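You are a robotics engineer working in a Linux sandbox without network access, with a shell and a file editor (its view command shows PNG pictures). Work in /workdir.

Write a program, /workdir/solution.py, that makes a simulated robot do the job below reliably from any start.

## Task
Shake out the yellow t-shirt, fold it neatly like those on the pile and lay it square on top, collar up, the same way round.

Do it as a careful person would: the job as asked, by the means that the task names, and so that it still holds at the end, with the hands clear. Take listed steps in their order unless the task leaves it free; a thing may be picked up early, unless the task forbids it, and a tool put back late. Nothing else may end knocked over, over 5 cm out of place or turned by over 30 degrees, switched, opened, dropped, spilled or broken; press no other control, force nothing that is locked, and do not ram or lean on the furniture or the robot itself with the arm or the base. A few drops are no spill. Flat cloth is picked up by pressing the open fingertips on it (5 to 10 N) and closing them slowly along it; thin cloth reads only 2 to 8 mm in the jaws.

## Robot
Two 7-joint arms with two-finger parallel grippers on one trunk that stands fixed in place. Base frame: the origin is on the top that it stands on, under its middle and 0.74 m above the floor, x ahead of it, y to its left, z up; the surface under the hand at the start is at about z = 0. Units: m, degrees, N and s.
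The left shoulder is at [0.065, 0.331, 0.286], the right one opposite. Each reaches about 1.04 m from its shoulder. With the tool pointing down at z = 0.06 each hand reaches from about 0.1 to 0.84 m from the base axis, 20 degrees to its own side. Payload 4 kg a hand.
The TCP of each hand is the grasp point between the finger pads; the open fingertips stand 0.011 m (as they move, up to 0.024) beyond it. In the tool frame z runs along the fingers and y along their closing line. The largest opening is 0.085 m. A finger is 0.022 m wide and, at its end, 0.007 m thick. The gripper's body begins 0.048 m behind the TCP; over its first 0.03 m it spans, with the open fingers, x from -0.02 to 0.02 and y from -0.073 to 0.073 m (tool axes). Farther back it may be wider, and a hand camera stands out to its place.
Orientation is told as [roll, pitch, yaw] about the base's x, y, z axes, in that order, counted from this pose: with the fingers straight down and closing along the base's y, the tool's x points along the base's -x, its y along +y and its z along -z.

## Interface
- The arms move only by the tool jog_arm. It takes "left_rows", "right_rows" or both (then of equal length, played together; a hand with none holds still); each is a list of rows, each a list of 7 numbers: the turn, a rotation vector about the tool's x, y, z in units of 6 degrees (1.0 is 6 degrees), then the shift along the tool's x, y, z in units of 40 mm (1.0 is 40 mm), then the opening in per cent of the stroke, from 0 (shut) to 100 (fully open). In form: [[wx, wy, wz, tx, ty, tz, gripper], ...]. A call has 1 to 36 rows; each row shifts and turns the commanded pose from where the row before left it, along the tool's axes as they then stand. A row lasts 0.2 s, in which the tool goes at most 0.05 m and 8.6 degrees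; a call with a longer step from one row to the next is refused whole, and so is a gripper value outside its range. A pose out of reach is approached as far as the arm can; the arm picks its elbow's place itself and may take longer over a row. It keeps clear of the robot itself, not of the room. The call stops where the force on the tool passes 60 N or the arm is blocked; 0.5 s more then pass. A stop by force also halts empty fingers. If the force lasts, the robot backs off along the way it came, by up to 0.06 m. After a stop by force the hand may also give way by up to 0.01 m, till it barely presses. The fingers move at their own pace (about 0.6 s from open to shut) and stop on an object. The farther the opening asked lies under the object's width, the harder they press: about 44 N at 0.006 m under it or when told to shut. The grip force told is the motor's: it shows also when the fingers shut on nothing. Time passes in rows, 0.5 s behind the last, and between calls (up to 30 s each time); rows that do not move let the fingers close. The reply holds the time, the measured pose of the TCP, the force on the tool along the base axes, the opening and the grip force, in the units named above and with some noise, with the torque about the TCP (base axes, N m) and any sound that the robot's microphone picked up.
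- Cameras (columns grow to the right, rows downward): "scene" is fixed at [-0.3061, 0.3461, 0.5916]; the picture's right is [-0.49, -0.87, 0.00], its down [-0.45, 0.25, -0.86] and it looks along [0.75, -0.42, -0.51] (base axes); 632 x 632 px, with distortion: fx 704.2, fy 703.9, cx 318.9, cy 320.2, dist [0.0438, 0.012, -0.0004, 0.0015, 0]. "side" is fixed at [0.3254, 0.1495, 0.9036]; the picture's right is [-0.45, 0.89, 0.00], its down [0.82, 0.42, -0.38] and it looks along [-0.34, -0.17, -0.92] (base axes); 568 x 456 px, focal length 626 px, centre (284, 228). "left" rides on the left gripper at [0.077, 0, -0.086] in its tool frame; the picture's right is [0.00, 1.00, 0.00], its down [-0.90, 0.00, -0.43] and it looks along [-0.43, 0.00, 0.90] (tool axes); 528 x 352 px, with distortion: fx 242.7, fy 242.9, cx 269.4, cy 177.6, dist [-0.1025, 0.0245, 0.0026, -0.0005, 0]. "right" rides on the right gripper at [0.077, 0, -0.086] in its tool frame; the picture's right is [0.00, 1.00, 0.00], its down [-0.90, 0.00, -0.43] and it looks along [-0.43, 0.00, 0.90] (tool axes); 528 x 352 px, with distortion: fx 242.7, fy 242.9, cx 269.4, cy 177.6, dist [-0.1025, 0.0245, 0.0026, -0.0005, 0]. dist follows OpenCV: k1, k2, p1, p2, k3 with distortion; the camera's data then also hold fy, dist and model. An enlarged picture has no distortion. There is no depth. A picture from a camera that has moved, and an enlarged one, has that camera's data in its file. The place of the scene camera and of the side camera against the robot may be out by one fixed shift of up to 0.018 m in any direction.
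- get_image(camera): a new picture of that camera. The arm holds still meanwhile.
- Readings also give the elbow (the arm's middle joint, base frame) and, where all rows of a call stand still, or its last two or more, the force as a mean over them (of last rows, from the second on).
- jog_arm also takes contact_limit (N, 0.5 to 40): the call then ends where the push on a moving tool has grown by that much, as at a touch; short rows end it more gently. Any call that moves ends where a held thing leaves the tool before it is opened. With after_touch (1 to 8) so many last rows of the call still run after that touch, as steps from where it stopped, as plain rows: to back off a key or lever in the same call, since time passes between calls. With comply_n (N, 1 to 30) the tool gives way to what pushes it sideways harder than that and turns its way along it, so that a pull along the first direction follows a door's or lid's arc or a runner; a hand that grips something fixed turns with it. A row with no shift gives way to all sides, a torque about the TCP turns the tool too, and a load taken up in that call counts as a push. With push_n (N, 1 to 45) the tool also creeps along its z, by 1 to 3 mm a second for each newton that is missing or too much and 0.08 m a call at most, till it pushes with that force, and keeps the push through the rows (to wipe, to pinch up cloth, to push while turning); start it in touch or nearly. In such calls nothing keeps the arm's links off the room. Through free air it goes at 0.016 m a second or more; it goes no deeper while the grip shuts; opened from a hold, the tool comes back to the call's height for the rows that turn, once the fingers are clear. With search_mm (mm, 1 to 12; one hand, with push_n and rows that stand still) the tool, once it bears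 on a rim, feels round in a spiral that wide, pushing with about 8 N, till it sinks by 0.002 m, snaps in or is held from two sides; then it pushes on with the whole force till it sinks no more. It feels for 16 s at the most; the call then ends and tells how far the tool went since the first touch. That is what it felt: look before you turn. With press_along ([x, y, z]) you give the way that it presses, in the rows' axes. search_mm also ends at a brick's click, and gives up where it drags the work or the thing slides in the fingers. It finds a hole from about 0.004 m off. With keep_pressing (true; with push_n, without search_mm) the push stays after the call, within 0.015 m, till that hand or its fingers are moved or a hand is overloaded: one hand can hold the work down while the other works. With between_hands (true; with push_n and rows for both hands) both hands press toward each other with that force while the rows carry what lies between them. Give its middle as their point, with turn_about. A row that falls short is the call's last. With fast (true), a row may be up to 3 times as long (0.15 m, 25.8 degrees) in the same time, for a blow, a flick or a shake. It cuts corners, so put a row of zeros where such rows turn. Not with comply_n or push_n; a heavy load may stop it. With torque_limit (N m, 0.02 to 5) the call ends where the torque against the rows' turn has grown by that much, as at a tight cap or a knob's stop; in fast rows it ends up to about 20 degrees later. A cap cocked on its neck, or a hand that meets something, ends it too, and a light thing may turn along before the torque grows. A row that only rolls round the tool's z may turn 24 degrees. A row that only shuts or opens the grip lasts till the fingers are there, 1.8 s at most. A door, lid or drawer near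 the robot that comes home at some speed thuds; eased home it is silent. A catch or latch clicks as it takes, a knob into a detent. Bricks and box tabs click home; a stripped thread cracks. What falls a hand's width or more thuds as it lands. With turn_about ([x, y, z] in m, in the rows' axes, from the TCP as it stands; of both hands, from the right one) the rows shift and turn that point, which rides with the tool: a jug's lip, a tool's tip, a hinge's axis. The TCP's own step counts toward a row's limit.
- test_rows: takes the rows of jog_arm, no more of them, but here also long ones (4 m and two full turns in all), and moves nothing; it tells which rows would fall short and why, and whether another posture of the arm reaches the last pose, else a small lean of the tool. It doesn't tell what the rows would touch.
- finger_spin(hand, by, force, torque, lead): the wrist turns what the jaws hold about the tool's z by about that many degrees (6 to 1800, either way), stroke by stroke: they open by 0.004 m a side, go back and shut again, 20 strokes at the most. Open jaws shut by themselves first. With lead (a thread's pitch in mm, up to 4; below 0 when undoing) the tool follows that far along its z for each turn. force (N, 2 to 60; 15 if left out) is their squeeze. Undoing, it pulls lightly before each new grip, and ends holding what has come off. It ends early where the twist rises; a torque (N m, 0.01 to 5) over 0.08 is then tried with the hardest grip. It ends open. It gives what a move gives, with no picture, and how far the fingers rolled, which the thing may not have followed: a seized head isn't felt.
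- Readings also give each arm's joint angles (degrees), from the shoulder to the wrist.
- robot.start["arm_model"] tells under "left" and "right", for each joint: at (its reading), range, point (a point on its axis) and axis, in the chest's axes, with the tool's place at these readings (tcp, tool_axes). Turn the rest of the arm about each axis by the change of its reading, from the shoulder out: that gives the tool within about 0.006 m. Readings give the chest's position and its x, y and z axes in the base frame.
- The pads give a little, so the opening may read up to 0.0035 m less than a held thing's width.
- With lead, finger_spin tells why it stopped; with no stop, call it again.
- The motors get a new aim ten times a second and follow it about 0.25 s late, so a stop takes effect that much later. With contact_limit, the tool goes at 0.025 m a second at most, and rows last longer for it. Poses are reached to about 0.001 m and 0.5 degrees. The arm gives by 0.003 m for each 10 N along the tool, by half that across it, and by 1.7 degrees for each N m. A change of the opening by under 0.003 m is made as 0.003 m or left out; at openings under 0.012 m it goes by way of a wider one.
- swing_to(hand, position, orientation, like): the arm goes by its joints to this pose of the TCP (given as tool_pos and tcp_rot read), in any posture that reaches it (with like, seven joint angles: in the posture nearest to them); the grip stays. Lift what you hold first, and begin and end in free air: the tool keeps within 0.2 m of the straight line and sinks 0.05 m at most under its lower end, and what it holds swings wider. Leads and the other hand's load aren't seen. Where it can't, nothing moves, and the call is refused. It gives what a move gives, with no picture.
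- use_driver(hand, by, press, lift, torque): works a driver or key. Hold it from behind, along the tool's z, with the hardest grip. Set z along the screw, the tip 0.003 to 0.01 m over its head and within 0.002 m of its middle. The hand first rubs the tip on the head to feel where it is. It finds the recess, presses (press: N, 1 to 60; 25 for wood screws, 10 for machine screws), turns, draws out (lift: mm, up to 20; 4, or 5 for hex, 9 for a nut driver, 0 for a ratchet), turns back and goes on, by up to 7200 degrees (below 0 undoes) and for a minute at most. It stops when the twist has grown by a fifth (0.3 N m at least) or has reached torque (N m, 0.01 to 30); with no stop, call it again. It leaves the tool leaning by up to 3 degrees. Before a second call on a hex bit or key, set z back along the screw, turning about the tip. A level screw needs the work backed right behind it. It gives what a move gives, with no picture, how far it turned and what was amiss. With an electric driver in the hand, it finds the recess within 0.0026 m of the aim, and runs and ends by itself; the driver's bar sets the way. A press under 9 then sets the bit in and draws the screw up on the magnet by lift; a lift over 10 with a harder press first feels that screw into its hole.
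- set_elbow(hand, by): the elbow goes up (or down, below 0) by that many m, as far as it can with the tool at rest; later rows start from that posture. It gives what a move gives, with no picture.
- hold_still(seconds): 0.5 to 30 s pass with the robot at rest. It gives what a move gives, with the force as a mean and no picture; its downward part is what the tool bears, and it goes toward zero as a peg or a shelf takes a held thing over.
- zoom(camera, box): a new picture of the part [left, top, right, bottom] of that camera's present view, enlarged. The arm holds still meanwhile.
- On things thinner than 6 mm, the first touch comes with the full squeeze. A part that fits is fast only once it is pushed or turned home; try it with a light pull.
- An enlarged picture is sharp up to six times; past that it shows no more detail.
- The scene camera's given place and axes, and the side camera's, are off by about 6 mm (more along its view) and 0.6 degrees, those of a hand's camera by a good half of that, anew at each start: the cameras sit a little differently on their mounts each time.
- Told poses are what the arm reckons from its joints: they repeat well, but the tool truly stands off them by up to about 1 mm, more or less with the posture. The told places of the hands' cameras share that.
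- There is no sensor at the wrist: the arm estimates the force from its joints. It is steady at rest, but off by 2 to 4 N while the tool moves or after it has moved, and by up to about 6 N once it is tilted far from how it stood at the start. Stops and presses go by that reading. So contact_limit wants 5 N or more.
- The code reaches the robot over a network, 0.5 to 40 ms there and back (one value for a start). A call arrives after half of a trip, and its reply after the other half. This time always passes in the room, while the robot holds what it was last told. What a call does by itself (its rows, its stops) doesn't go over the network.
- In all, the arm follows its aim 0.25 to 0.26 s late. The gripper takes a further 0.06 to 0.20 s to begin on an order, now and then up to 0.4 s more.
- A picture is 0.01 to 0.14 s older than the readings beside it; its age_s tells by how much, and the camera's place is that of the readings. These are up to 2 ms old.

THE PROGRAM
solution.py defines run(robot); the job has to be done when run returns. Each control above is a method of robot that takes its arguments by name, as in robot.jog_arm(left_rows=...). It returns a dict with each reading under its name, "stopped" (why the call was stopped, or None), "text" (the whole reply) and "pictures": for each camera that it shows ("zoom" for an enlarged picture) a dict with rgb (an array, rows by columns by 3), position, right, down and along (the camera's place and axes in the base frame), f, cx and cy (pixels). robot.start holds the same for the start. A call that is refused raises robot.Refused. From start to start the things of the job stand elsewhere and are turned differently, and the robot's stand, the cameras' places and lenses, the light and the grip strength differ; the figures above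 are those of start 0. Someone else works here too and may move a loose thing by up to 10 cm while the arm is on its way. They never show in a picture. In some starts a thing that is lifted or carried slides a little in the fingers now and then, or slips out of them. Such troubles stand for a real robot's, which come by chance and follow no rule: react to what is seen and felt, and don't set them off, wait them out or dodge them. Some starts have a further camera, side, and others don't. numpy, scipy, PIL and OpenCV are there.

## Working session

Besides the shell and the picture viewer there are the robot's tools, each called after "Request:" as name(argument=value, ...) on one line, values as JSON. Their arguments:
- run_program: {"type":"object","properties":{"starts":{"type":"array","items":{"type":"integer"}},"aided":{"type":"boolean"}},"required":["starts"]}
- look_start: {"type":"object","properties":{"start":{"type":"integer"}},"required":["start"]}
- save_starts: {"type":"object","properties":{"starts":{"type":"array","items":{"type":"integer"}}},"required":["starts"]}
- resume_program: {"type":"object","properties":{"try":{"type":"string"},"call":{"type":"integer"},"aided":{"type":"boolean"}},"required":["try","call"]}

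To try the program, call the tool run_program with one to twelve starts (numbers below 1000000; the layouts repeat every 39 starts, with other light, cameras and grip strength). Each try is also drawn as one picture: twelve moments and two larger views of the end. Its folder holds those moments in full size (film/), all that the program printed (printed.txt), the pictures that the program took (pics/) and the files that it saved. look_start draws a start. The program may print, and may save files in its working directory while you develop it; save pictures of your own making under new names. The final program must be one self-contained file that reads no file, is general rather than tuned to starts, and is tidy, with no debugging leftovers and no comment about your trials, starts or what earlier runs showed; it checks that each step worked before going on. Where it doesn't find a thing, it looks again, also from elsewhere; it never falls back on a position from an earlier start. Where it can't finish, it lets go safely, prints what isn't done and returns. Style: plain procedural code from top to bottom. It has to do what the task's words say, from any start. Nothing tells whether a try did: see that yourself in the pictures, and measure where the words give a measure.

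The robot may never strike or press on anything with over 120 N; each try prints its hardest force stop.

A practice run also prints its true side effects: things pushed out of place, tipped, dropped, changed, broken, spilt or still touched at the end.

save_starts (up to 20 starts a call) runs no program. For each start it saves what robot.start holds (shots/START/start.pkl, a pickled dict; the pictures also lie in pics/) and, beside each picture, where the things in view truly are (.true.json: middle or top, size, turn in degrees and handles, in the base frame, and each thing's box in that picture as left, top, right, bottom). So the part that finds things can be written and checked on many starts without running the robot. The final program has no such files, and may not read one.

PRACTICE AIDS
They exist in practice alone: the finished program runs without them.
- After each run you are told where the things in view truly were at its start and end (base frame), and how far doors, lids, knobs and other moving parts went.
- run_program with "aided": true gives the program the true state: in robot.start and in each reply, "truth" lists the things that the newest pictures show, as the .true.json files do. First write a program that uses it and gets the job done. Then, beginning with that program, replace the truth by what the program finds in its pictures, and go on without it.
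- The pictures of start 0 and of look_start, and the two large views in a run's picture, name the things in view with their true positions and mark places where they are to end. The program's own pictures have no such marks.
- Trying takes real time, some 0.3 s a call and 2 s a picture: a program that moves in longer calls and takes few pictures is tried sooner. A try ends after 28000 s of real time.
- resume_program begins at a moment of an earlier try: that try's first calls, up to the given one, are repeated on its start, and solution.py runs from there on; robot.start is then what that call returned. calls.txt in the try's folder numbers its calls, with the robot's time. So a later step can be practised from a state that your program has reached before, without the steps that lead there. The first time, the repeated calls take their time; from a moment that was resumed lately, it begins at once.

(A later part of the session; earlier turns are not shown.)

View /workdir/runs/004_start2/pics/005_zoom.png

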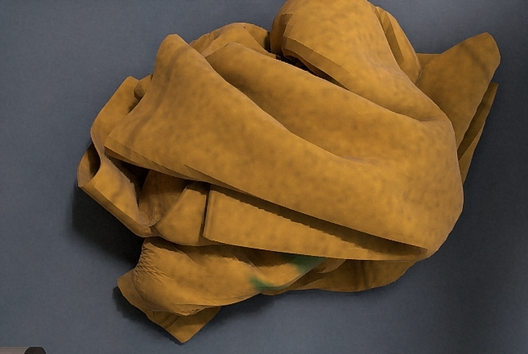

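```bash
cd /workdir && python3 -c "import mujoco; print(mujoco.__version__)"; cat > dev/kin.py <<'E'
import numpy as np, pickle
from scipy.spatial.transform import Rotation as Rot
R0=np.diag([-1.,1.,-1.])
def rodr(a,t):
    K=np.array([[0,-a[2],a[1]],[a[2],0,-a[0]],[-a[1],a[0],0]])
    return np.eye(3)+np.sin(t)*K+(1-np.cos(t))*K@K
def fk(m,q):
    R=np.eye(3); t=np.array([0,0,0.2858]); pts=[];axs=[]
    for i in range(7):
        p=np.array(m['point'][i]); a=np.array(m['axis'][i]); a=a/np.linalg.norm(a)
        pts.append(R@p+t); axs.append(R@a)
        Q=rodr(a,np.radians(q[i]-m['at'][i]))
        t=t+R@(p-Q@p); R=R@Q
    return R@np.array(m['tcp'])+t, R@np.array(m['tool_axes']).T, np.array(pts), np.array(axs)
def ik(m,q,p,R,it=30):
    q=np.array(q,float); lo,hi=np.array(m['range']).T
    for _ in range(it):
        c,C,pts,axs=fk(m,q)
        e=np.r_[p-c,0.3*Rot.from_matrix(R@C.T).as_rotvec()]
        if np.linalg.norm(e)<5e-4: break
        J=np.vstack([np.cross(axs,c-pts).T,0.3*axs.T])
        free=np.ones(7,bool)
        for k in range(3):
            Jf=J*free
            dq=np.degrees(Jf.T@np.linalg.solve(Jf@Jf.T+1e-4*np.eye(6),e))
            dq*=min(1,15/max(np.abs(dq).max(),1e-9))
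            hit=((q+dq>hi)&(q>=hi-1e-6))|((q+dq<lo)&(q<=lo+1e-6))
            if not hit.any(): break
            free&=~hit
        q=np.clip(q+dq,lo,hi)
    return q,np.linalg.norm(e)
if __name__=='__main__':
    d=pickle.load(open('shots/2/start.pkl','rb')); M=d['arm_model']
    np.set_printoptions(precision=3,suppress=True)
    for h in M:
        print(h); r=fk(M[h],np.zeros(7)); print(r[0],r[1],r[2],r[3],sep='\n')
    for h,q in [('left',[17.8, 21.7, -39.4, 44.4, 15.5, 117.4, 132.2]),('right',[-86.8, 86.2, -96.4, 112.9, -3.8, 63.7, 175.3])]:
        print(fk(M[h],q)[:2])
E
python3 dev/kin.py
```

```text
3.10.0
left
[0.06  0.329 1.331]
[[-1. -0. -0.]
 [ 0. -1.  0.]
 [-0.  0.  1.]]
[[0.06  0.33  0.158]
 [0.06  0.335 0.286]
 [0.06  0.342 0.496]
 [0.06  0.335 0.707]
 [0.06  0.329 0.915]
 [0.06  0.329 1.021]
 [0.06  0.329 1.189]]
[[ 0.  0. -1.]
 [-0.  1.  0.]
 [-0. -0.  1.]
 [-0.  1. -0.]
 [ 0.  0.  1.]
 [ 0.  1. -0.]
 [-0.  0.  1.]]
right
[ 0.06  -0.329  1.33 ]
[[-1. -0.  0.]
 [ 0. -1. -0.]
 [ 0. -0.  1.]]
[[ 0.06  -0.33   0.158]
 [ 0.06  -0.335  0.286]
 [ 0.06  -0.342  0.496]
 [ 0.06  -0.335  0.707]
 [ 0.06  -0.329  0.915]
 [ 0.06  -0.329  1.021]
 [ 0.06  -0.329  1.188]]
[[ 0.  0.  1.]
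 [ 0.  1.  0.]
 [-0.  0. -1.]
 [ 0.  1.  0.]
 [-0.  0. -1.]
 [ 0.  1.  0.]
 [-0.  0. -1.]]
(array([0.389, 0.079, 0.516]), array([[-1.   ,  0.   ,  0.004],
       [ 0.   ,  1.   , -0.002],
       [-0.004, -0.002, -1.   ]]))
(array([ 0.35 , -0.3  ,  0.351]), array([[-1.   , -0.004, -0.003],
       [-0.003,  0.   ,  1.   ],
       [-0.004,  1.   , -0.   ]]))
```

```bash
cd /workdir && cat > dev/base.py <<'E'
import time, json, pickle, os
import numpy as np, cv2
from scipy.spatial.transform import Rotation as Rot
np.set_printoptions(precision=3,suppress=True,linewidth=200)
R0=np.diag([-1.,1.,-1.])
S={}; AIM={}
H=('left','right'); SH={'left':np.array([0.06,0.33]),'right':np.array([0.06,-0.33])}; SG={'left':1,'right':-1}
def axes(a):
    lean=Rot.from_rotvec([a[4],-a[3],0],degrees=True)
    return (lean*Rot.from_euler('z',a[5],degrees=True)).as_matrix()@R0
def measured(h,yaw_near):
    r=S['r']; R=Rot.from_euler('xyz',r[h+'_tcp_rot'],degrees=True).as_matrix()
    z=-R[:,2]; t=np.degrees(np.arccos(np.clip(-z[2],-1,1))); d=z[:2]/max(np.hypot(*z[:2]),1e-9)*t
    Y=Rot.from_rotvec([d[1],-d[0],0],degrees=True).as_matrix().T@R
    yaw=np.degrees(np.arctan2(Y[1,0],Y[0,0])); yaw+=360*np.round((yaw_near-yaw)/360)
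    return np.r_[r[h+'_tool_pos'],d,yaw]
def note(r):
    if 'left_tool_pos' in r: S['r']=r
    return r
def az(h,p): d=np.asarray(p)[:2]-SH[h]; return np.degrees(np.arctan2(d[1],d[0]))
def unit(a): return np.array([np.cos(np.radians(a)),np.sin(np.radians(a))])
def K(p=None,lean=None,yaw=None,g=None): return (p,lean,yaw,g)
def play(*steps,**kw):
    rows={h:[] for h in H if any(h in s for s in steps)}
    fast=3 if kw.get('fast') else 1
    for s in steps:
        new={}
        for h in rows:
            a=AIM[h].copy()
            if h in s:
                p,lean,yaw,g=s[h]
                if p is not None: a[:3]=[x if y is None else y for x,y in zip(a[:3],p)]
                if lean is not None: a[3:5]=lean
                if yaw is not None: a[5]=yaw
                if g is not None: a[6]=g
            new[h]=a
        n=s.get('n',1)
        for h in rows:
            d=new[h]-AIM[h]
            n=max(n,int(np.ceil(np.linalg.norm(d[:3])/s.get('v',0.048*fast)-1e-6)),int(np.ceil((np.linalg.norm(d[3:6])+0.3*min(np.linalg.norm(d[3:5]),abs(d[5])))/(8.3*fast))))
        for h in rows:
            a0=AIM[h]; prev=a0
            for k in range(1,n+1):
                a=a0+(new[h]-a0)*k/n
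                R=axes(prev); w=Rot.from_matrix(R.T@axes(a)).as_rotvec(degrees=True)/6; t=R.T@(a[:3]-prev[:3])/0.04
                rows[h].append([float(x) for x in (*w,*t,np.clip(a[6],0,100))]); prev=a
            AIM[h]=new[h]
    n=len(next(iter(rows.values())))
    for i in range(0,n,36):
        r=note(S['robot'].jog_arm(**{h+'_rows':x[i:i+36] for h,x in rows.items()},**kw))
        if r['stopped']: print('STOPPED',r['stopped']); break
    for h in rows:
        m=measured(h,AIM[h][5]); e=m-AIM[h][:6]
        if r['stopped'] or 'push_n' in kw or np.linalg.norm(e[:3])>0.006 or np.linalg.norm(e[3:])>3:
            if not('push_n' in kw or 'contact_limit' in kw): print('OFF',h,e, r['text'][-300:] if 'short' in r['text'] else '')
            AIM[h][:6]=m
    return r
def tee():
    for t in S['r'].get('truth',[]) or []:
        if 'yellow' in t['name']: S['tee']=t
    return S.get('tee')
def show(tag='',hs=H):
    r=S['r']
    print(tag,'t',r['t'],'wall %.0f'%(time.time()-S['t0']))
    for h in hs: print('   ',h[0],measured(h,AIM[h][5]),'F',r[h+'_wrist_force'],'w',r[h+'_grip_width'],r[h+'_grip_force'],'q',np.round(r[h+'_joint angles']).astype(int))
    t=tee()
    if t and t is not S.get('shown'): S['shown']=t; print('    own',t['own_corners'],'neck',t['neck'],'open',t['lies_open'],'top',t['top_z'])
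def pic(cam):
    r=S['robot'].get_image(camera=cam); note(r); return r['pictures'][cam]
def init(robot):
    S['robot']=robot; S['t0']=time.time(); r=note(robot.start); tee()
    for h in H:
        q=r[h+'_joint angles']; a=az(h,r[h+'_tool_pos'])
        AIM[h]=np.r_[measured(h,a+SG[h]*(180-q[6])),100 if r[h+'_grip_width']>0.08 else 0 if r[h+'_grip_width']<0.025 else r[h+'_grip_width']/0.085*100]
def hold(h,p,tilt=60): 
    a=az(h,p); return K(p,tilt*unit(a),a+SG[h]*180)
def down(h,p,g=None): return K(p,(0,0),az(h,p)+SG[h]*180,g)
def project(p,P):
    d=np.asarray(P,float)-np.asarray(p['position'])
    z=d@np.asarray(p['along']); zz=np.where(z>1e-3,z,1e-3)
    x=d@np.asarray(p['right'])/zz; y=d@np.asarray(p['down'])/zz
    r2=x*x+y*y
    if p.get('dist') is not None:
        k1,k2,p1,p2,k3=p['dist']
        g=1+k1*r2+k2*r2*r2+k3*r2**3
        x,y=x*g+2*p1*x*y+p2*(r2+2*x*x), y*g+p1*(r2+2*y*y)+2*p2*x*y
    u=p['f']*x+p['cx']; v=p.get('fy',p['f'])*y+p['cy']
    bad=(z<1e-3)|(r2>2.6)
    return np.where(bad,-1e4,u),np.where(bad,-1e4,v)
def backproject(p,u,v,z):
    Kc=np.array([[p['f'],0,p['cx']],[0,p.get('fy',p['f']),p['cy']],[0,0,1.]])
    xy=cv2.undistortPoints(np.c_[u,v].astype(float)[:,None],Kc,np.array(p.get('dist',np.zeros(5)),float))[:,0]
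    d=np.outer(xy[:,0],p['right'])+np.outer(xy[:,1],p['down'])+np.array(p['along'])
    return np.array(p['position'])+d*((z-p['position'][2])/d[:,2])[:,None]
def yellow(rgb):
    hsv=cv2.cvtColor(cv2.GaussianBlur(rgb,(3,3),0),cv2.COLOR_RGB2HSV)
    m=((hsv[...,0]>=12)&(hsv[...,0]<=35)&(hsv[...,1]>150)&(hsv[...,2]>25)).astype(np.uint8)
    n,l,st,_=cv2.connectedComponentsWithStats(m)
    return l==1+np.argmax(st[1:,4]) if n>1 else m>0
E
cat > dev/e2.py <<'E'
def run(robot):
    init(robot); show('start'); print(os.getcwd(), time.strftime('%H:%M:%S'))
    c=np.array(tee()['centre']); var=0 if c[1]<0.1 else 1 if c[1]<0.14 else 2
    play({'left':down('left',[0.36,0.2,0.35]),'right':down('right',[0.36,-0.2,0.35])},fast=True); show('turned')
    pic('left'); pic('right')
    if var==0:
        play({'right':down('right',[0.5,-0.12,0.035])})
        for g in (100,80,60,40,20,0):
            play({'right':K((None,None,0.034),g=g),'n':3})
            play({'right':K((None,None,-0.01))},contact_limit=8); show('touch %d'%g,['right'])
            play({'right':K(),'n':8},push_n=7); show('push',['right'])
        play({'right':K((None,None,0.03),g=60),'n':3}); show('up',['right'])
        play({'right':K(),'n':5},push_n=7); show('push',['right'])
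        play({'right':K(g=0),'n':8},push_n=7); show('closed with push',['right'])
        play({'right':down('right',[0.36,-0.25,0.35],100)})
    z,g=[(0.07,50),(0.06,40),(0.075,100)][var]
    play({'left':down('left',[c[0],c[1],0.13],g)})
    play({'left':K((None,None,z)),'v':0.03},{'left':K(g=0),'n':3},{'left':K(),'n':1}); show('shut',['left'])
    play({'left':K((None,None,0.25))},{'left':hold('left',[0.38,0.1,0.72])}); pic('scene'); show('up')
    z=AIM['left'][2]
    play(*[{'left':K((None,None,z+dz))} for dz in (0.06,-0.06,0.06,-0.06,0.06,-0.06,0)],{'left':K(),'n':2},fast=True); pic('scene'); show('shaken')
    play({'left':down('left',[0.38,0.5,0.15]),'right':K([0.36,-0.02,0.35])}); pic('right'); pic('scene'); show('laid')
    print(time.strftime('%H:%M:%S'))
E
cat dev/base.py dev/e2.py > solution.py
```

```text
(no output)
```

Request:
run_program(starts=[2,11,19], aided=true)

```text
start 2: the program ran to its end; ended at 65 s after 35 calls; force stops 0; side effects: wash tee is still touched; picture: runs/005_start2/film.png
truly, at the start (base frame, m): yellow t-shirt middle [0.389, 0.078, 0.03], its own corners (two of the hem, then the upper outer ends) [[0.317, 0.113, 0.002], [0.373, 0.052, 0.005], [0.361, -0.004, 0.001], [0.352, 0.176, 0.001]], the middle of its top edge [0.482, 0.034, 0.009], 18% lying open; folded red t-shirt middle [0.297, -0.37, 0.052], turned -90.0 degrees; folded cream t-shirt middle [0.308, -0.371, 0.031], turned -89.0 degrees; folded green t-shirt middle [0.299, -0.368, 0.01], turned -91.0 degrees
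truly, at the end (base frame, m): yellow t-shirt middle [0.376, 0.424, 0.03], its own corners (two of the hem, then the upper outer ends) [[0.376, 0.374, 0.049], [0.428, 0.453, 0.021], [0.475, 0.334, 0.001], [0.314, 0.268, 0.001]], the middle of its top edge [0.474, 0.357, 0.009], 23% lying open; short white candle middle [0.29, 0.916, 0.063], turned -90.0 degrees
, [0.361, -0.004, 0.001], [0.352, 0.176, 0.001]] neck [0.482, 0.034, 0.009] open 0.18 top 0.088
up t 35.1 wall 31
    r [   0.5     -0.119    0.027    0.09     0.043 -154.6  ] F [0.3, -0.3, -1.0] w 0.0513 0.2 q [24 45 -3 98  3 38 -3]
    own [[0.317, 0.113, 0.002], [0.373, 0.052, 0.005], [0.361, -0.004, 0.001], [0.352, 0.176, 0.001]] neck [0.482, 0.034, 0.009] open 0.18 top 0.088
push t 36.6 wall 32
    r [   0.5     -0.12     0.021    0.09     0.043 -154.5  ] F [-2.4, -1.8, 7.9] w 0.0517 1.7 q [24 45 -3 98  3 37 -3]
    own [[0.317, 0.113, 0.002], [0.373, 0.052, 0.005], [0.361, -0.004, 0.001], [0.352, 0.176, 0.001]] neck [0.482, 0.034, 0.009] open 0.18 top 0.088
closed with push t 45.0 wall 39
    r [   0.502   -0.119    0.024    0.133   -0.047 -154.3  ] F [-0.2, 1.4, 7.0] w 0.0 26.7 q [24 45 -3 97  3 38 -3]
    own [[0.317, 0.113, 0.002], [0.373, 0.052, 0.005], [0.361, -0.004, 0.001], [0.352, 0.176, 0.001]] neck [0.482, 0.034, 0.009] open 0.18 top 0.088
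shut t 52.6 wall 67
    l [  0.389   0.077   0.07    0.14    0.019 142.6  ] F [0.0, 0.7, 0.1] w 0.0024 40.9 q [ 31  34  -9 111   9  36  -9]
    own [[0.317, 0.113, 0.002], [0.372, 0.05, 0.003], [0.361, -0.005, 0.001], [0.353, 0.176, 0.001]] neck [0.482, 0.034, 0.01] open 0.18 top 0.068
up t 56.0 wall 88
    l [  0.379   0.101   0.72   48.726 -35.182 144.284] F [-2.0, -1.2, 1.9] w 0.0024 40.9 q [ 23 -18  -5  71  -8  67   6]
    r [   0.359   -0.251    0.347   -0.193   -0.051 -165.2  ] F [0.1, -1.1, 0.0] w 0.0851 0.0 q [14  0 -1 99  0 81  0]
    own [[0.34, 0.057, 0.509], [0.364, 0.026, 0.603], [0.418, -0.019, 0.389], [0.348, 0.125, 0.309]] neck [0.477, 0.013, 0.354] open 0.12 top 0.73
shaken t 60.7 wall 114
    l [  0.378   0.101   0.719  48.807 -35.241 144.284] F [-0.7, -0.2, 0.9] w 0.0024 40.9 q [ 24 -18  -5  71  -8  67   6]
    r [   0.359   -0.251    0.347   -0.193   -0.051 -165.2  ] F [0.2, -1.1, 0.1] w 0.0851 0.1 q [14  0 -1 99  0 81  0]
    own [[0.345, 0.056, 0.507], [0.36, 0.03, 0.602], [0.425, -0.004, 0.385], [0.348, 0.114, 0.309]] neck [0.467, 0.014, 0.352] open 0.11 top 0.731
laid t 65.0 wall 138
    l [  0.38    0.5     0.15    0.182  -0.13  207.9  ] F [-0.6, 0.7, 0.1] w 0.0024 40.5 q [  3  22  41 117 -20  48  22]
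    r [   0.36    -0.021    0.347   -0.29    -0.077 -165.2  ] F [1.5, -1.2, -0.4] w 0.0851 0.0 q [ 36  17 -14  79   4  84 -35]
    own [[0.376, 0.374, 0.049], [0.428, 0.453, 0.021], [0.475, 0.334, 0.001], [0.314, 0.268, 0.001]] neck [0.474, 0.357, 0.009] open 0.23 top 0.139
23:33:39

start 11: the program ran to its end; ended at 30 s after 12 calls; force stops 0; side effects: wash tee is still touched; picture: runs/005_start11/film.png
truly, at the start (base frame, m): yellow t-shirt middle [0.401, 0.138, 0.03], its own corners (two of the hem, then the upper outer ends) [[0.321, 0.133, 0.002], [0.399, 0.108, 0.005], [0.416, 0.053, 0.001], [0.32, 0.205, 0.001]], the middle of its top edge [0.503, 0.146, 0.009], 18% lying open; folded red t-shirt middle [0.347, -0.32, 0.052], turned -90.0 degrees; folded cream t-shirt middle [0.358, -0.321, 0.031], turned -89.0 degrees; folded green t-shirt middle [0.35, -0.318, 0.01], turned -91.0 degrees
truly, at the end (base frame, m): yellow t-shirt middle [0.379, 0.403, 0.031], its own corners (two of the hem, then the upper outer ends) [[0.419, 0.372, 0.034], [0.443, 0.481, 0.011], [0.468, 0.354, 0.001], [0.343, 0.213, 0.002]], the middle of its top edge [0.375, 0.352, 0.005], 23% lying open; folded red t-shirt middle [0.347, -0.32, 0.052], turned -90.0 degrees; folded cream t-shirt middle [0.358, -0.321, 0.031], turned -89.0 degrees
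start t 0.0 wall 0
    l [  0.471   0.423   0.365  -0.      0.    359.9  ] F [0.0, 0.0, 0.0] w 0.0853 0.0 q [   8   15   29   79   -7   87 -160]
    r [ 0.376 -0.02   0.341 -0.     0.    -0.1  ] F [0.0, 0.0, 0.0] w 0.0853 0.0 q [ 45  18   1  79   0  83 136]
    own [[0.321, 0.133, 0.002], [0.399, 0.108, 0.005], [0.416, 0.053, 0.001], [0.32, 0.205, 0.001]] neck [0.503, 0.146, 0.009] open 0.18 top 0.088
/workdir/runs/005_start11 23:31:21
turned t 3.2 wall 2
    l [  0.36    0.2     0.35    0.12    0.275 156.4  ] F [-0.9, 0.4, -0.8] w 0.0853 0.2 q [-44  18 -86  95  18  84 -21]
    r [   0.36    -0.201    0.35     0.053    0.131 -156.9  ] F [-0.8, 1.6, -1.5] w 0.0853 0.0 q [47  2 25 97 -1 81  1]
    own [[0.321, 0.133, 0.002], [0.399, 0.108, 0.005], [0.416, 0.053, 0.001], [0.32, 0.205, 0.001]] neck [0.503, 0.146, 0.009] open 0.18 top 0.088
shut t 17.2 wall 100
    l [  0.401   0.138   0.061  -0.039   0.136 150.8  ] F [-0.6, 1.1, 1.5] w 0.0023 6.2 q [ -5  46 -52 114  51  46 -48]
    own [[0.321, 0.133, 0.002], [0.399, 0.106, 0.003], [0.416, 0.053, 0.001], [0.32, 0.206, 0.001]] neck [0.503, 0.146, 0.01] open 0.18 top 0.065
up t 20.8 wall 120
    l [  0.38    0.1     0.72   48.777 -34.941 144.442] F [0.8, -0.5, -1.8] w 0.0023 5.8 q [ -77   22 -152   70   42   75  -26]
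    r [   0.36   -0.2     0.35   -0.      0.   -156.6 ] F [-0.8, 1.4, -1.6] w 0.0853 0.1 q [47  2 25 97 -1 81  1]
    own [[0.347, 0.031, 0.513], [0.392, 0.012, 0.592], [0.453, -0.011, 0.374], [0.308, 0.063, 0.308]] neck [0.481, 0.099, 0.314] open 0.12 top 0.723
shaken t 25.5 wall 141
    l [  0.38    0.1     0.72   48.847 -34.842 144.5  ] F [-0.1, -1.0, 0.8] w 0.0023 5.4 q [ -77   22 -152   70   42   75  -26]
    r [   0.36   -0.2     0.35   -0.      0.   -156.6 ] F [0.0, 1.0, -0.9] w 0.0853 0.1 q [47  2 25 97 -1 81  1]
    own [[0.354, 0.033, 0.51], [0.399, 0.015, 0.589], [0.473, 0.015, 0.366], [0.321, 0.062, 0.304]] neck [0.477, 0.125, 0.308] open 0.12 top 0.723
laid t 29.8 wall 166
    l [  0.38    0.5     0.151   0.047  -0.088 208.   ] F [-0.1, 0.9, -0.8] w 0.0023 5.7 q [-78  51 -85 114  54  71 -56]
    r [   0.36    -0.02     0.35    -0.04     0.092 -156.6  ] F [-0.5, 0.6, -0.7] w 0.0853 0.1 q [ 57  16  16  80  -5  84 -18]
    own [[0.419, 0.372, 0.034], [0.443, 0.481, 0.011], [0.468, 0.354, 0.001], [0.343, 0.213, 0.002]] neck [0.375, 0.352, 0.005] open 0.23 top 0.134
23:34:07

start 19: the program ran to its end; ended at 22 s after 12 calls; force stops 0; side effects: wash tee is still touched; picture: runs/005_start19/film.png
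truly, at the start (base frame, m): yellow t-shirt middle [0.366, 0.17, 0.03], its own corners (two of the hem, then the upper outer ends) [[0.286, 0.179, 0.002], [0.358, 0.139, 0.005], [0.366, 0.083, 0.001], [0.298, 0.25, 0.001]], the middle of its top edge [0.467, 0.159, 0.009], 18% lying open; folded red t-shirt middle [0.297, -0.27, 0.052], turned -90.0 degrees; folded cream t-shirt middle [0.308, -0.271, 0.031], turned -89.0 degrees; folded green t-shirt middle [0.3, -0.268, 0.01], turned -91.0 degrees
truly, at the end (base frame, m): yellow t-shirt middle [0.369, 0.435, 0.045], its own corners (two of the hem, then the upper outer ends) [[0.391, 0.381, 0.041], [0.379, 0.493, 0.018], [0.449, 0.441, 0.001], [0.317, 0.292, 0.001]], the middle of its top edge [0.43, 0.365, 0.002], 20% lying open; folded red t-shirt middle [0.297, -0.27, 0.052], turned -90.0 degrees; folded cream t-shirt middle [0.308, -0.271, 0.031], turned -89.0 degrees; folded green t-shirt middle [0.3, -0.268, 0.01], turned -91.0 degrees
start t 0.0 wall 0
    l [  0.442   0.445   0.369  -0.      0.    359.9  ] F [0.0, 0.0, 0.0] w 0.0853 0.1 q [  30   17   65   84  -16   89 -146]
    r [ 0.376  0.     0.357 -0.     0.1    0.   ] F [0.0, 0.0, 0.0] w 0.0853 0.1 q [ 47  20   2  73  -1  87 135]
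    own [[0.286, 0.179, 0.002], [0.358, 0.139, 0.005], [0.366, 0.083, 0.001], [0.298, 0.25, 0.001]] neck [0.467, 0.159, 0.009] open 0.18 top 0.088
/workdir/runs/005_start19 23:31:27
turned t 4.0 wall 3
    l [  0.36    0.2     0.35    0.131   0.053 156.8  ] F [1.0, 0.1, -1.4] w 0.0853 0.1 q [28  2  4 97  0 81  0]
    r [   0.359   -0.199    0.35     0.092    0.04  -156.4  ] F [0.5, 1.0, -0.1] w 0.0853 0.0 q [46  2 24 97 -1 81  1]
    own [[0.286, 0.179, 0.002], [0.358, 0.139, 0.005], [0.366, 0.083, 0.001], [0.298, 0.25, 0.001]] neck [0.467, 0.159, 0.009] open 0.18 top 0.088
shut t 9.5 wall 27
    l [  0.366   0.17    0.075   0.046   0.089 152.5  ] F [0.9, -0.7, -0.2] w 0.0112 20.9 q [ 27  27  -1 124   1  29  -1]
    own [[0.286, 0.179, 0.002], [0.359, 0.14, 0.003], [0.369, 0.084, 0.001], [0.298, 0.25, 0.001]] neck [0.469, 0.159, 0.009] open 0.17 top 0.085
up t 12.9 wall 54
    l [  0.38    0.1     0.72   48.695 -34.882 144.442] F [1.6, 0.3, -4.0] w 0.0108 20.6 q [ 28 -17  -3  70  -5  67   4]
    r [   0.359   -0.199    0.35     0.092    0.04  -156.4  ] F [0.4, 0.9, -0.1] w 0.0853 0.0 q [46  2 24 97 -1 81  1]
    own [[0.397, 0.028, 0.558], [0.454, 0.058, 0.628], [0.392, -0.017, 0.53], [0.372, 0.038, 0.328]] neck [0.493, 0.018, 0.409] open 0.1 top 0.747
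shaken t 17.7 wall 87
    l [  0.38    0.101   0.72   48.625 -34.981 144.385] F [2.4, 1.1, -3.0] w 0.0108 20.3 q [ 27 -18  -3  71  -6  67   4]
    r [   0.359   -0.199    0.35     0.092    0.04  -156.4  ] F [0.5, 0.9, 0.0] w 0.0853 0.0 q [46  2 24 97 -1 81  1]
    own [[0.392, 0.033, 0.557], [0.451, 0.059, 0.626], [0.385, -0.009, 0.525], [0.358, 0.045, 0.326]] neck [0.485, 0.02, 0.405] open 0.1 top 0.746
laid t 22.0 wall 138
    l [  0.381   0.499   0.15   -0.042  -0.135 207.8  ] F [0.1, 0.4, -0.5] w 0.0104 21.0 q [  5  23  44 116 -22  48  24]
    r [   0.36    -0.019    0.35     0.092    0.04  -156.4  ] F [1.0, -0.4, 1.1] w 0.0853 0.1 q [ 60  16  20  80  -6  85 -17]
    own [[0.391, 0.381, 0.041], [0.379, 0.493, 0.018], [0.449, 0.441, 0.001], [0.317, 0.292, 0.001]] neck [0.43, 0.365, 0.002] open 0.2 top 0.16
23:33:45
```

```bash
cd /workdir; ls runs; cat runs/*_start{2,11,19}/printed.txt | grep -a "^/\|^[0-9][0-9]:"
```

```text
002_start1
004_start2
005_start11
005_start19
005_start2
/workdir/runs/005_start2 23:31:21
23:33:39
/workdir/runs/005_start11 23:31:21
23:34:07
/workdir/runs/005_start19 23:31:27
23:33:45
```

```bash
cd /workdir; grep -a -v own runs/005_start2/printed.txt | head -40; cat runs/005_start11/calls.txt; cat > dev/sheet.py <<'E'
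import sys,glob,cv2,numpy as np,os
# usage: sheet.py out cols height files...
out=sys.argv[1]; cols=int(sys.argv[2]); hgt=int(sys.argv[3]); ims=[]
for f in sys.argv[4:]:
    im=cv2.imread(f); k=hgt/im.shape[0]; im=cv2.resize(im,None,fx=k,fy=k,interpolation=cv2.INTER_AREA if k<1 else cv2.INTER_LINEAR)
    parts=f.split('/'); tag=(parts[1] if parts[0]=='runs' else '')+' '+os.path.basename(f)[:-4]
    cv2.putText(im,tag,(3,14),0,0.45,(255,255,255),1); ims.append(im[:hgt])
rows=[np.hstack(ims[i:i+cols]) for i in range(0,len(ims),cols)]
W=max(r.shape[1] for r in rows)
cv2.imwrite(out,np.vstack([np.pad(r,((0,0),(0,W-r.shape[1]),(0,0))) for r in rows]))
E
ls runs/005_start2/pics runs/005_start11/pics| grep png; python3 dev/sheet.py v/a.png 4 350 runs/005_start2/pics/03[2-9]*.png runs/005_start11/pics/01[0-9]*.png  runs/005_start19/pics/01[0-9]*.png
```

```text
start t 0.0 wall 0
    l [ 0.474  0.266  0.263 -0.    -0.     0.   ] F [0.0, 0.0, 0.0] w 0.0851 0.1 q [-23  24 -45  93  17  71 154]
    r [ 0.444 -0.121  0.275  0.1    0.1   -0.1  ] F [0.0, 0.0, 0.0] w 0.0851 0.1 q [  4  23 -35  88  14  73 139]
/workdir/runs/005_start2 23:31:21
turned t 3.4 wall 2
    l [  0.359   0.2     0.35    0.184  -0.078 156.9  ] F [0.9, -0.3, 0.6] w 0.0851 0.0 q [18  2 -6 96  0 81  0]
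    r [   0.36    -0.2      0.35     0.143    0.172 -156.4  ] F [0.6, -1.4, -0.7] w 0.0851 0.0 q [20  2 -3 96  0 81  0]
STOPPED stopped in row 1 (right hand): the force on the tool changed by as much as was asked; the commanded pose now lies on the row's line, as far along as the tool got
touch 100 t 8.6 wall 8
    r [   0.5     -0.12     0.011   -0.       0.    -154.6  ] F [1.2, 0.2, 2.0] w 0.0851 0.6 q [24 46 -3 98  3 36 -3]
push t 10.7 wall 10
    r [   0.5     -0.12     0.011    0.09     0.043 -154.6  ] F [-0.6, -0.8, 8.8] w 0.0856 0.7 q [24 46 -3 98  3 36 -3]
STOPPED stopped in row 1 (right hand): the force on the tool changed by as much as was asked; the commanded pose now lies on the row's line, as far along as the tool got
touch 80 t 13.4 wall 12
    r [   0.5     -0.12     0.017    0.09     0.043 -154.5  ] F [0.9, -0.3, 0.7] w 0.0684 0.4 q [24 46 -3 98  3 36 -3]
push t 15.6 wall 13
    r [   0.5     -0.12     0.017    0.09     0.043 -154.5  ] F [-1.0, -1.4, 7.2] w 0.0689 2.2 q [24 46 -3 98  3 36 -3]
STOPPED stopped in row 1 (right hand): the force on the tool changed by as much as was asked; the commanded pose now lies on the row's line, as far along as the tool got
touch 60 t 18.0 wall 15
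    r [   0.5     -0.12     0.021    0.09     0.043 -154.5  ] F [0.4, -1.1, 0.6] w 0.0508 0.0 q [24 45 -3 98  3 37 -3]
push t 20.1 wall 17
    r [   0.5     -0.12     0.021    0.09     0.043 -154.6  ] F [-2.6, -3.3, 8.1] w 0.0513 1.6 q [24 45 -3 98  3 37 -3]
STOPPED stopped in row 1 (right hand): the force on the tool changed by as much as was asked; the commanded pose now lies on the row's line, as far along as the tool got
touch 40 t 23.0 wall 20
    r [   0.5     -0.119    0.024   -0.       0.    -154.5  ] F [0.9, -0.7, 1.6] w 0.0343 0.1 q [24 45 -3 98  3 37 -3]
push t 25.1 wall 22
    r [   0.5     -0.119    0.024   -0.       0.    -154.5  ] F [-0.7, -1.5, 6.7] w 0.0343 0.3 q [24 45 -3 98  3 37 -3]
STOPPED stopped in row 1 (right hand): the force on the tool changed by as much as was asked; the commanded pose now lies on the row's line, as far along as the tool got
touch 20 t 27.4 wall 23
    r [   0.5     -0.119    0.025    0.09     0.043 -154.5  ] F [-0.5, -0.9, -0.3] w 0.0172 0.0 q [24 45 -3 98  3 37 -3]
push t 29.5 wall 25
    r [   0.5     -0.119    0.025    0.09     0.043 -154.5  ] F [-2.6, -2.0, 7.0] w 0.0172 0.0 q [24 45 -3 98  3 37 -3]
STOPPED stopped in row 1 (right hand): the force on the tool changed by as much as was asked; the commanded pose now lies on the row's line, as far along as the tool got
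touch 0 t 31.9 wall 27
    r [   0.5     -0.119    0.024   -0.09    -0.043 -154.5  ] F [-0.2, -1.0, 0.2] w 0.0 32.4 q [24 45 -3 98  3 38 -3]
push t 34.0 wall 29
    r [   0.5     -0.119    0.024   -0.       0.    -154.5  ] F [-1.8, -1.7, 5.7] w 0.0 32.9 q [24 45 -3 98  3 37 -3]
up t 35.1 wall 31
    r [   0.5     -0.119    0.027    0.09     0.043 -154.6  ] F [0.3, -0.3, -1.0] w 0.0513 0.2 q [24 45 -3 98  3 38 -3]
push t 36.6 wall 32
1 3.2 s jog_arm
2 3.2 s get_image
3 3.2 s get_image
4 4.9 s jog_arm
5 17.2 s jog_arm
6 20.8 s jog_arm
7 20.8 s get_image
8 25.5 s jog_arm
9 25.5 s get_image
10 29.8 s jog_arm
11 29.8 s get_image
12 29.8 s get_image
000_left.png
000_right.png
000_scene.png
000_side.png
002_left.png
003_right.png
008_scene.png
010_scene.png
012_right.png
013_scene.png
000_left.png
000_right.png
000_scene.png
000_side.png
002_left.png
003_right.png
038_scene.png
040_scene.png
042_right.png
043_scene.png
```

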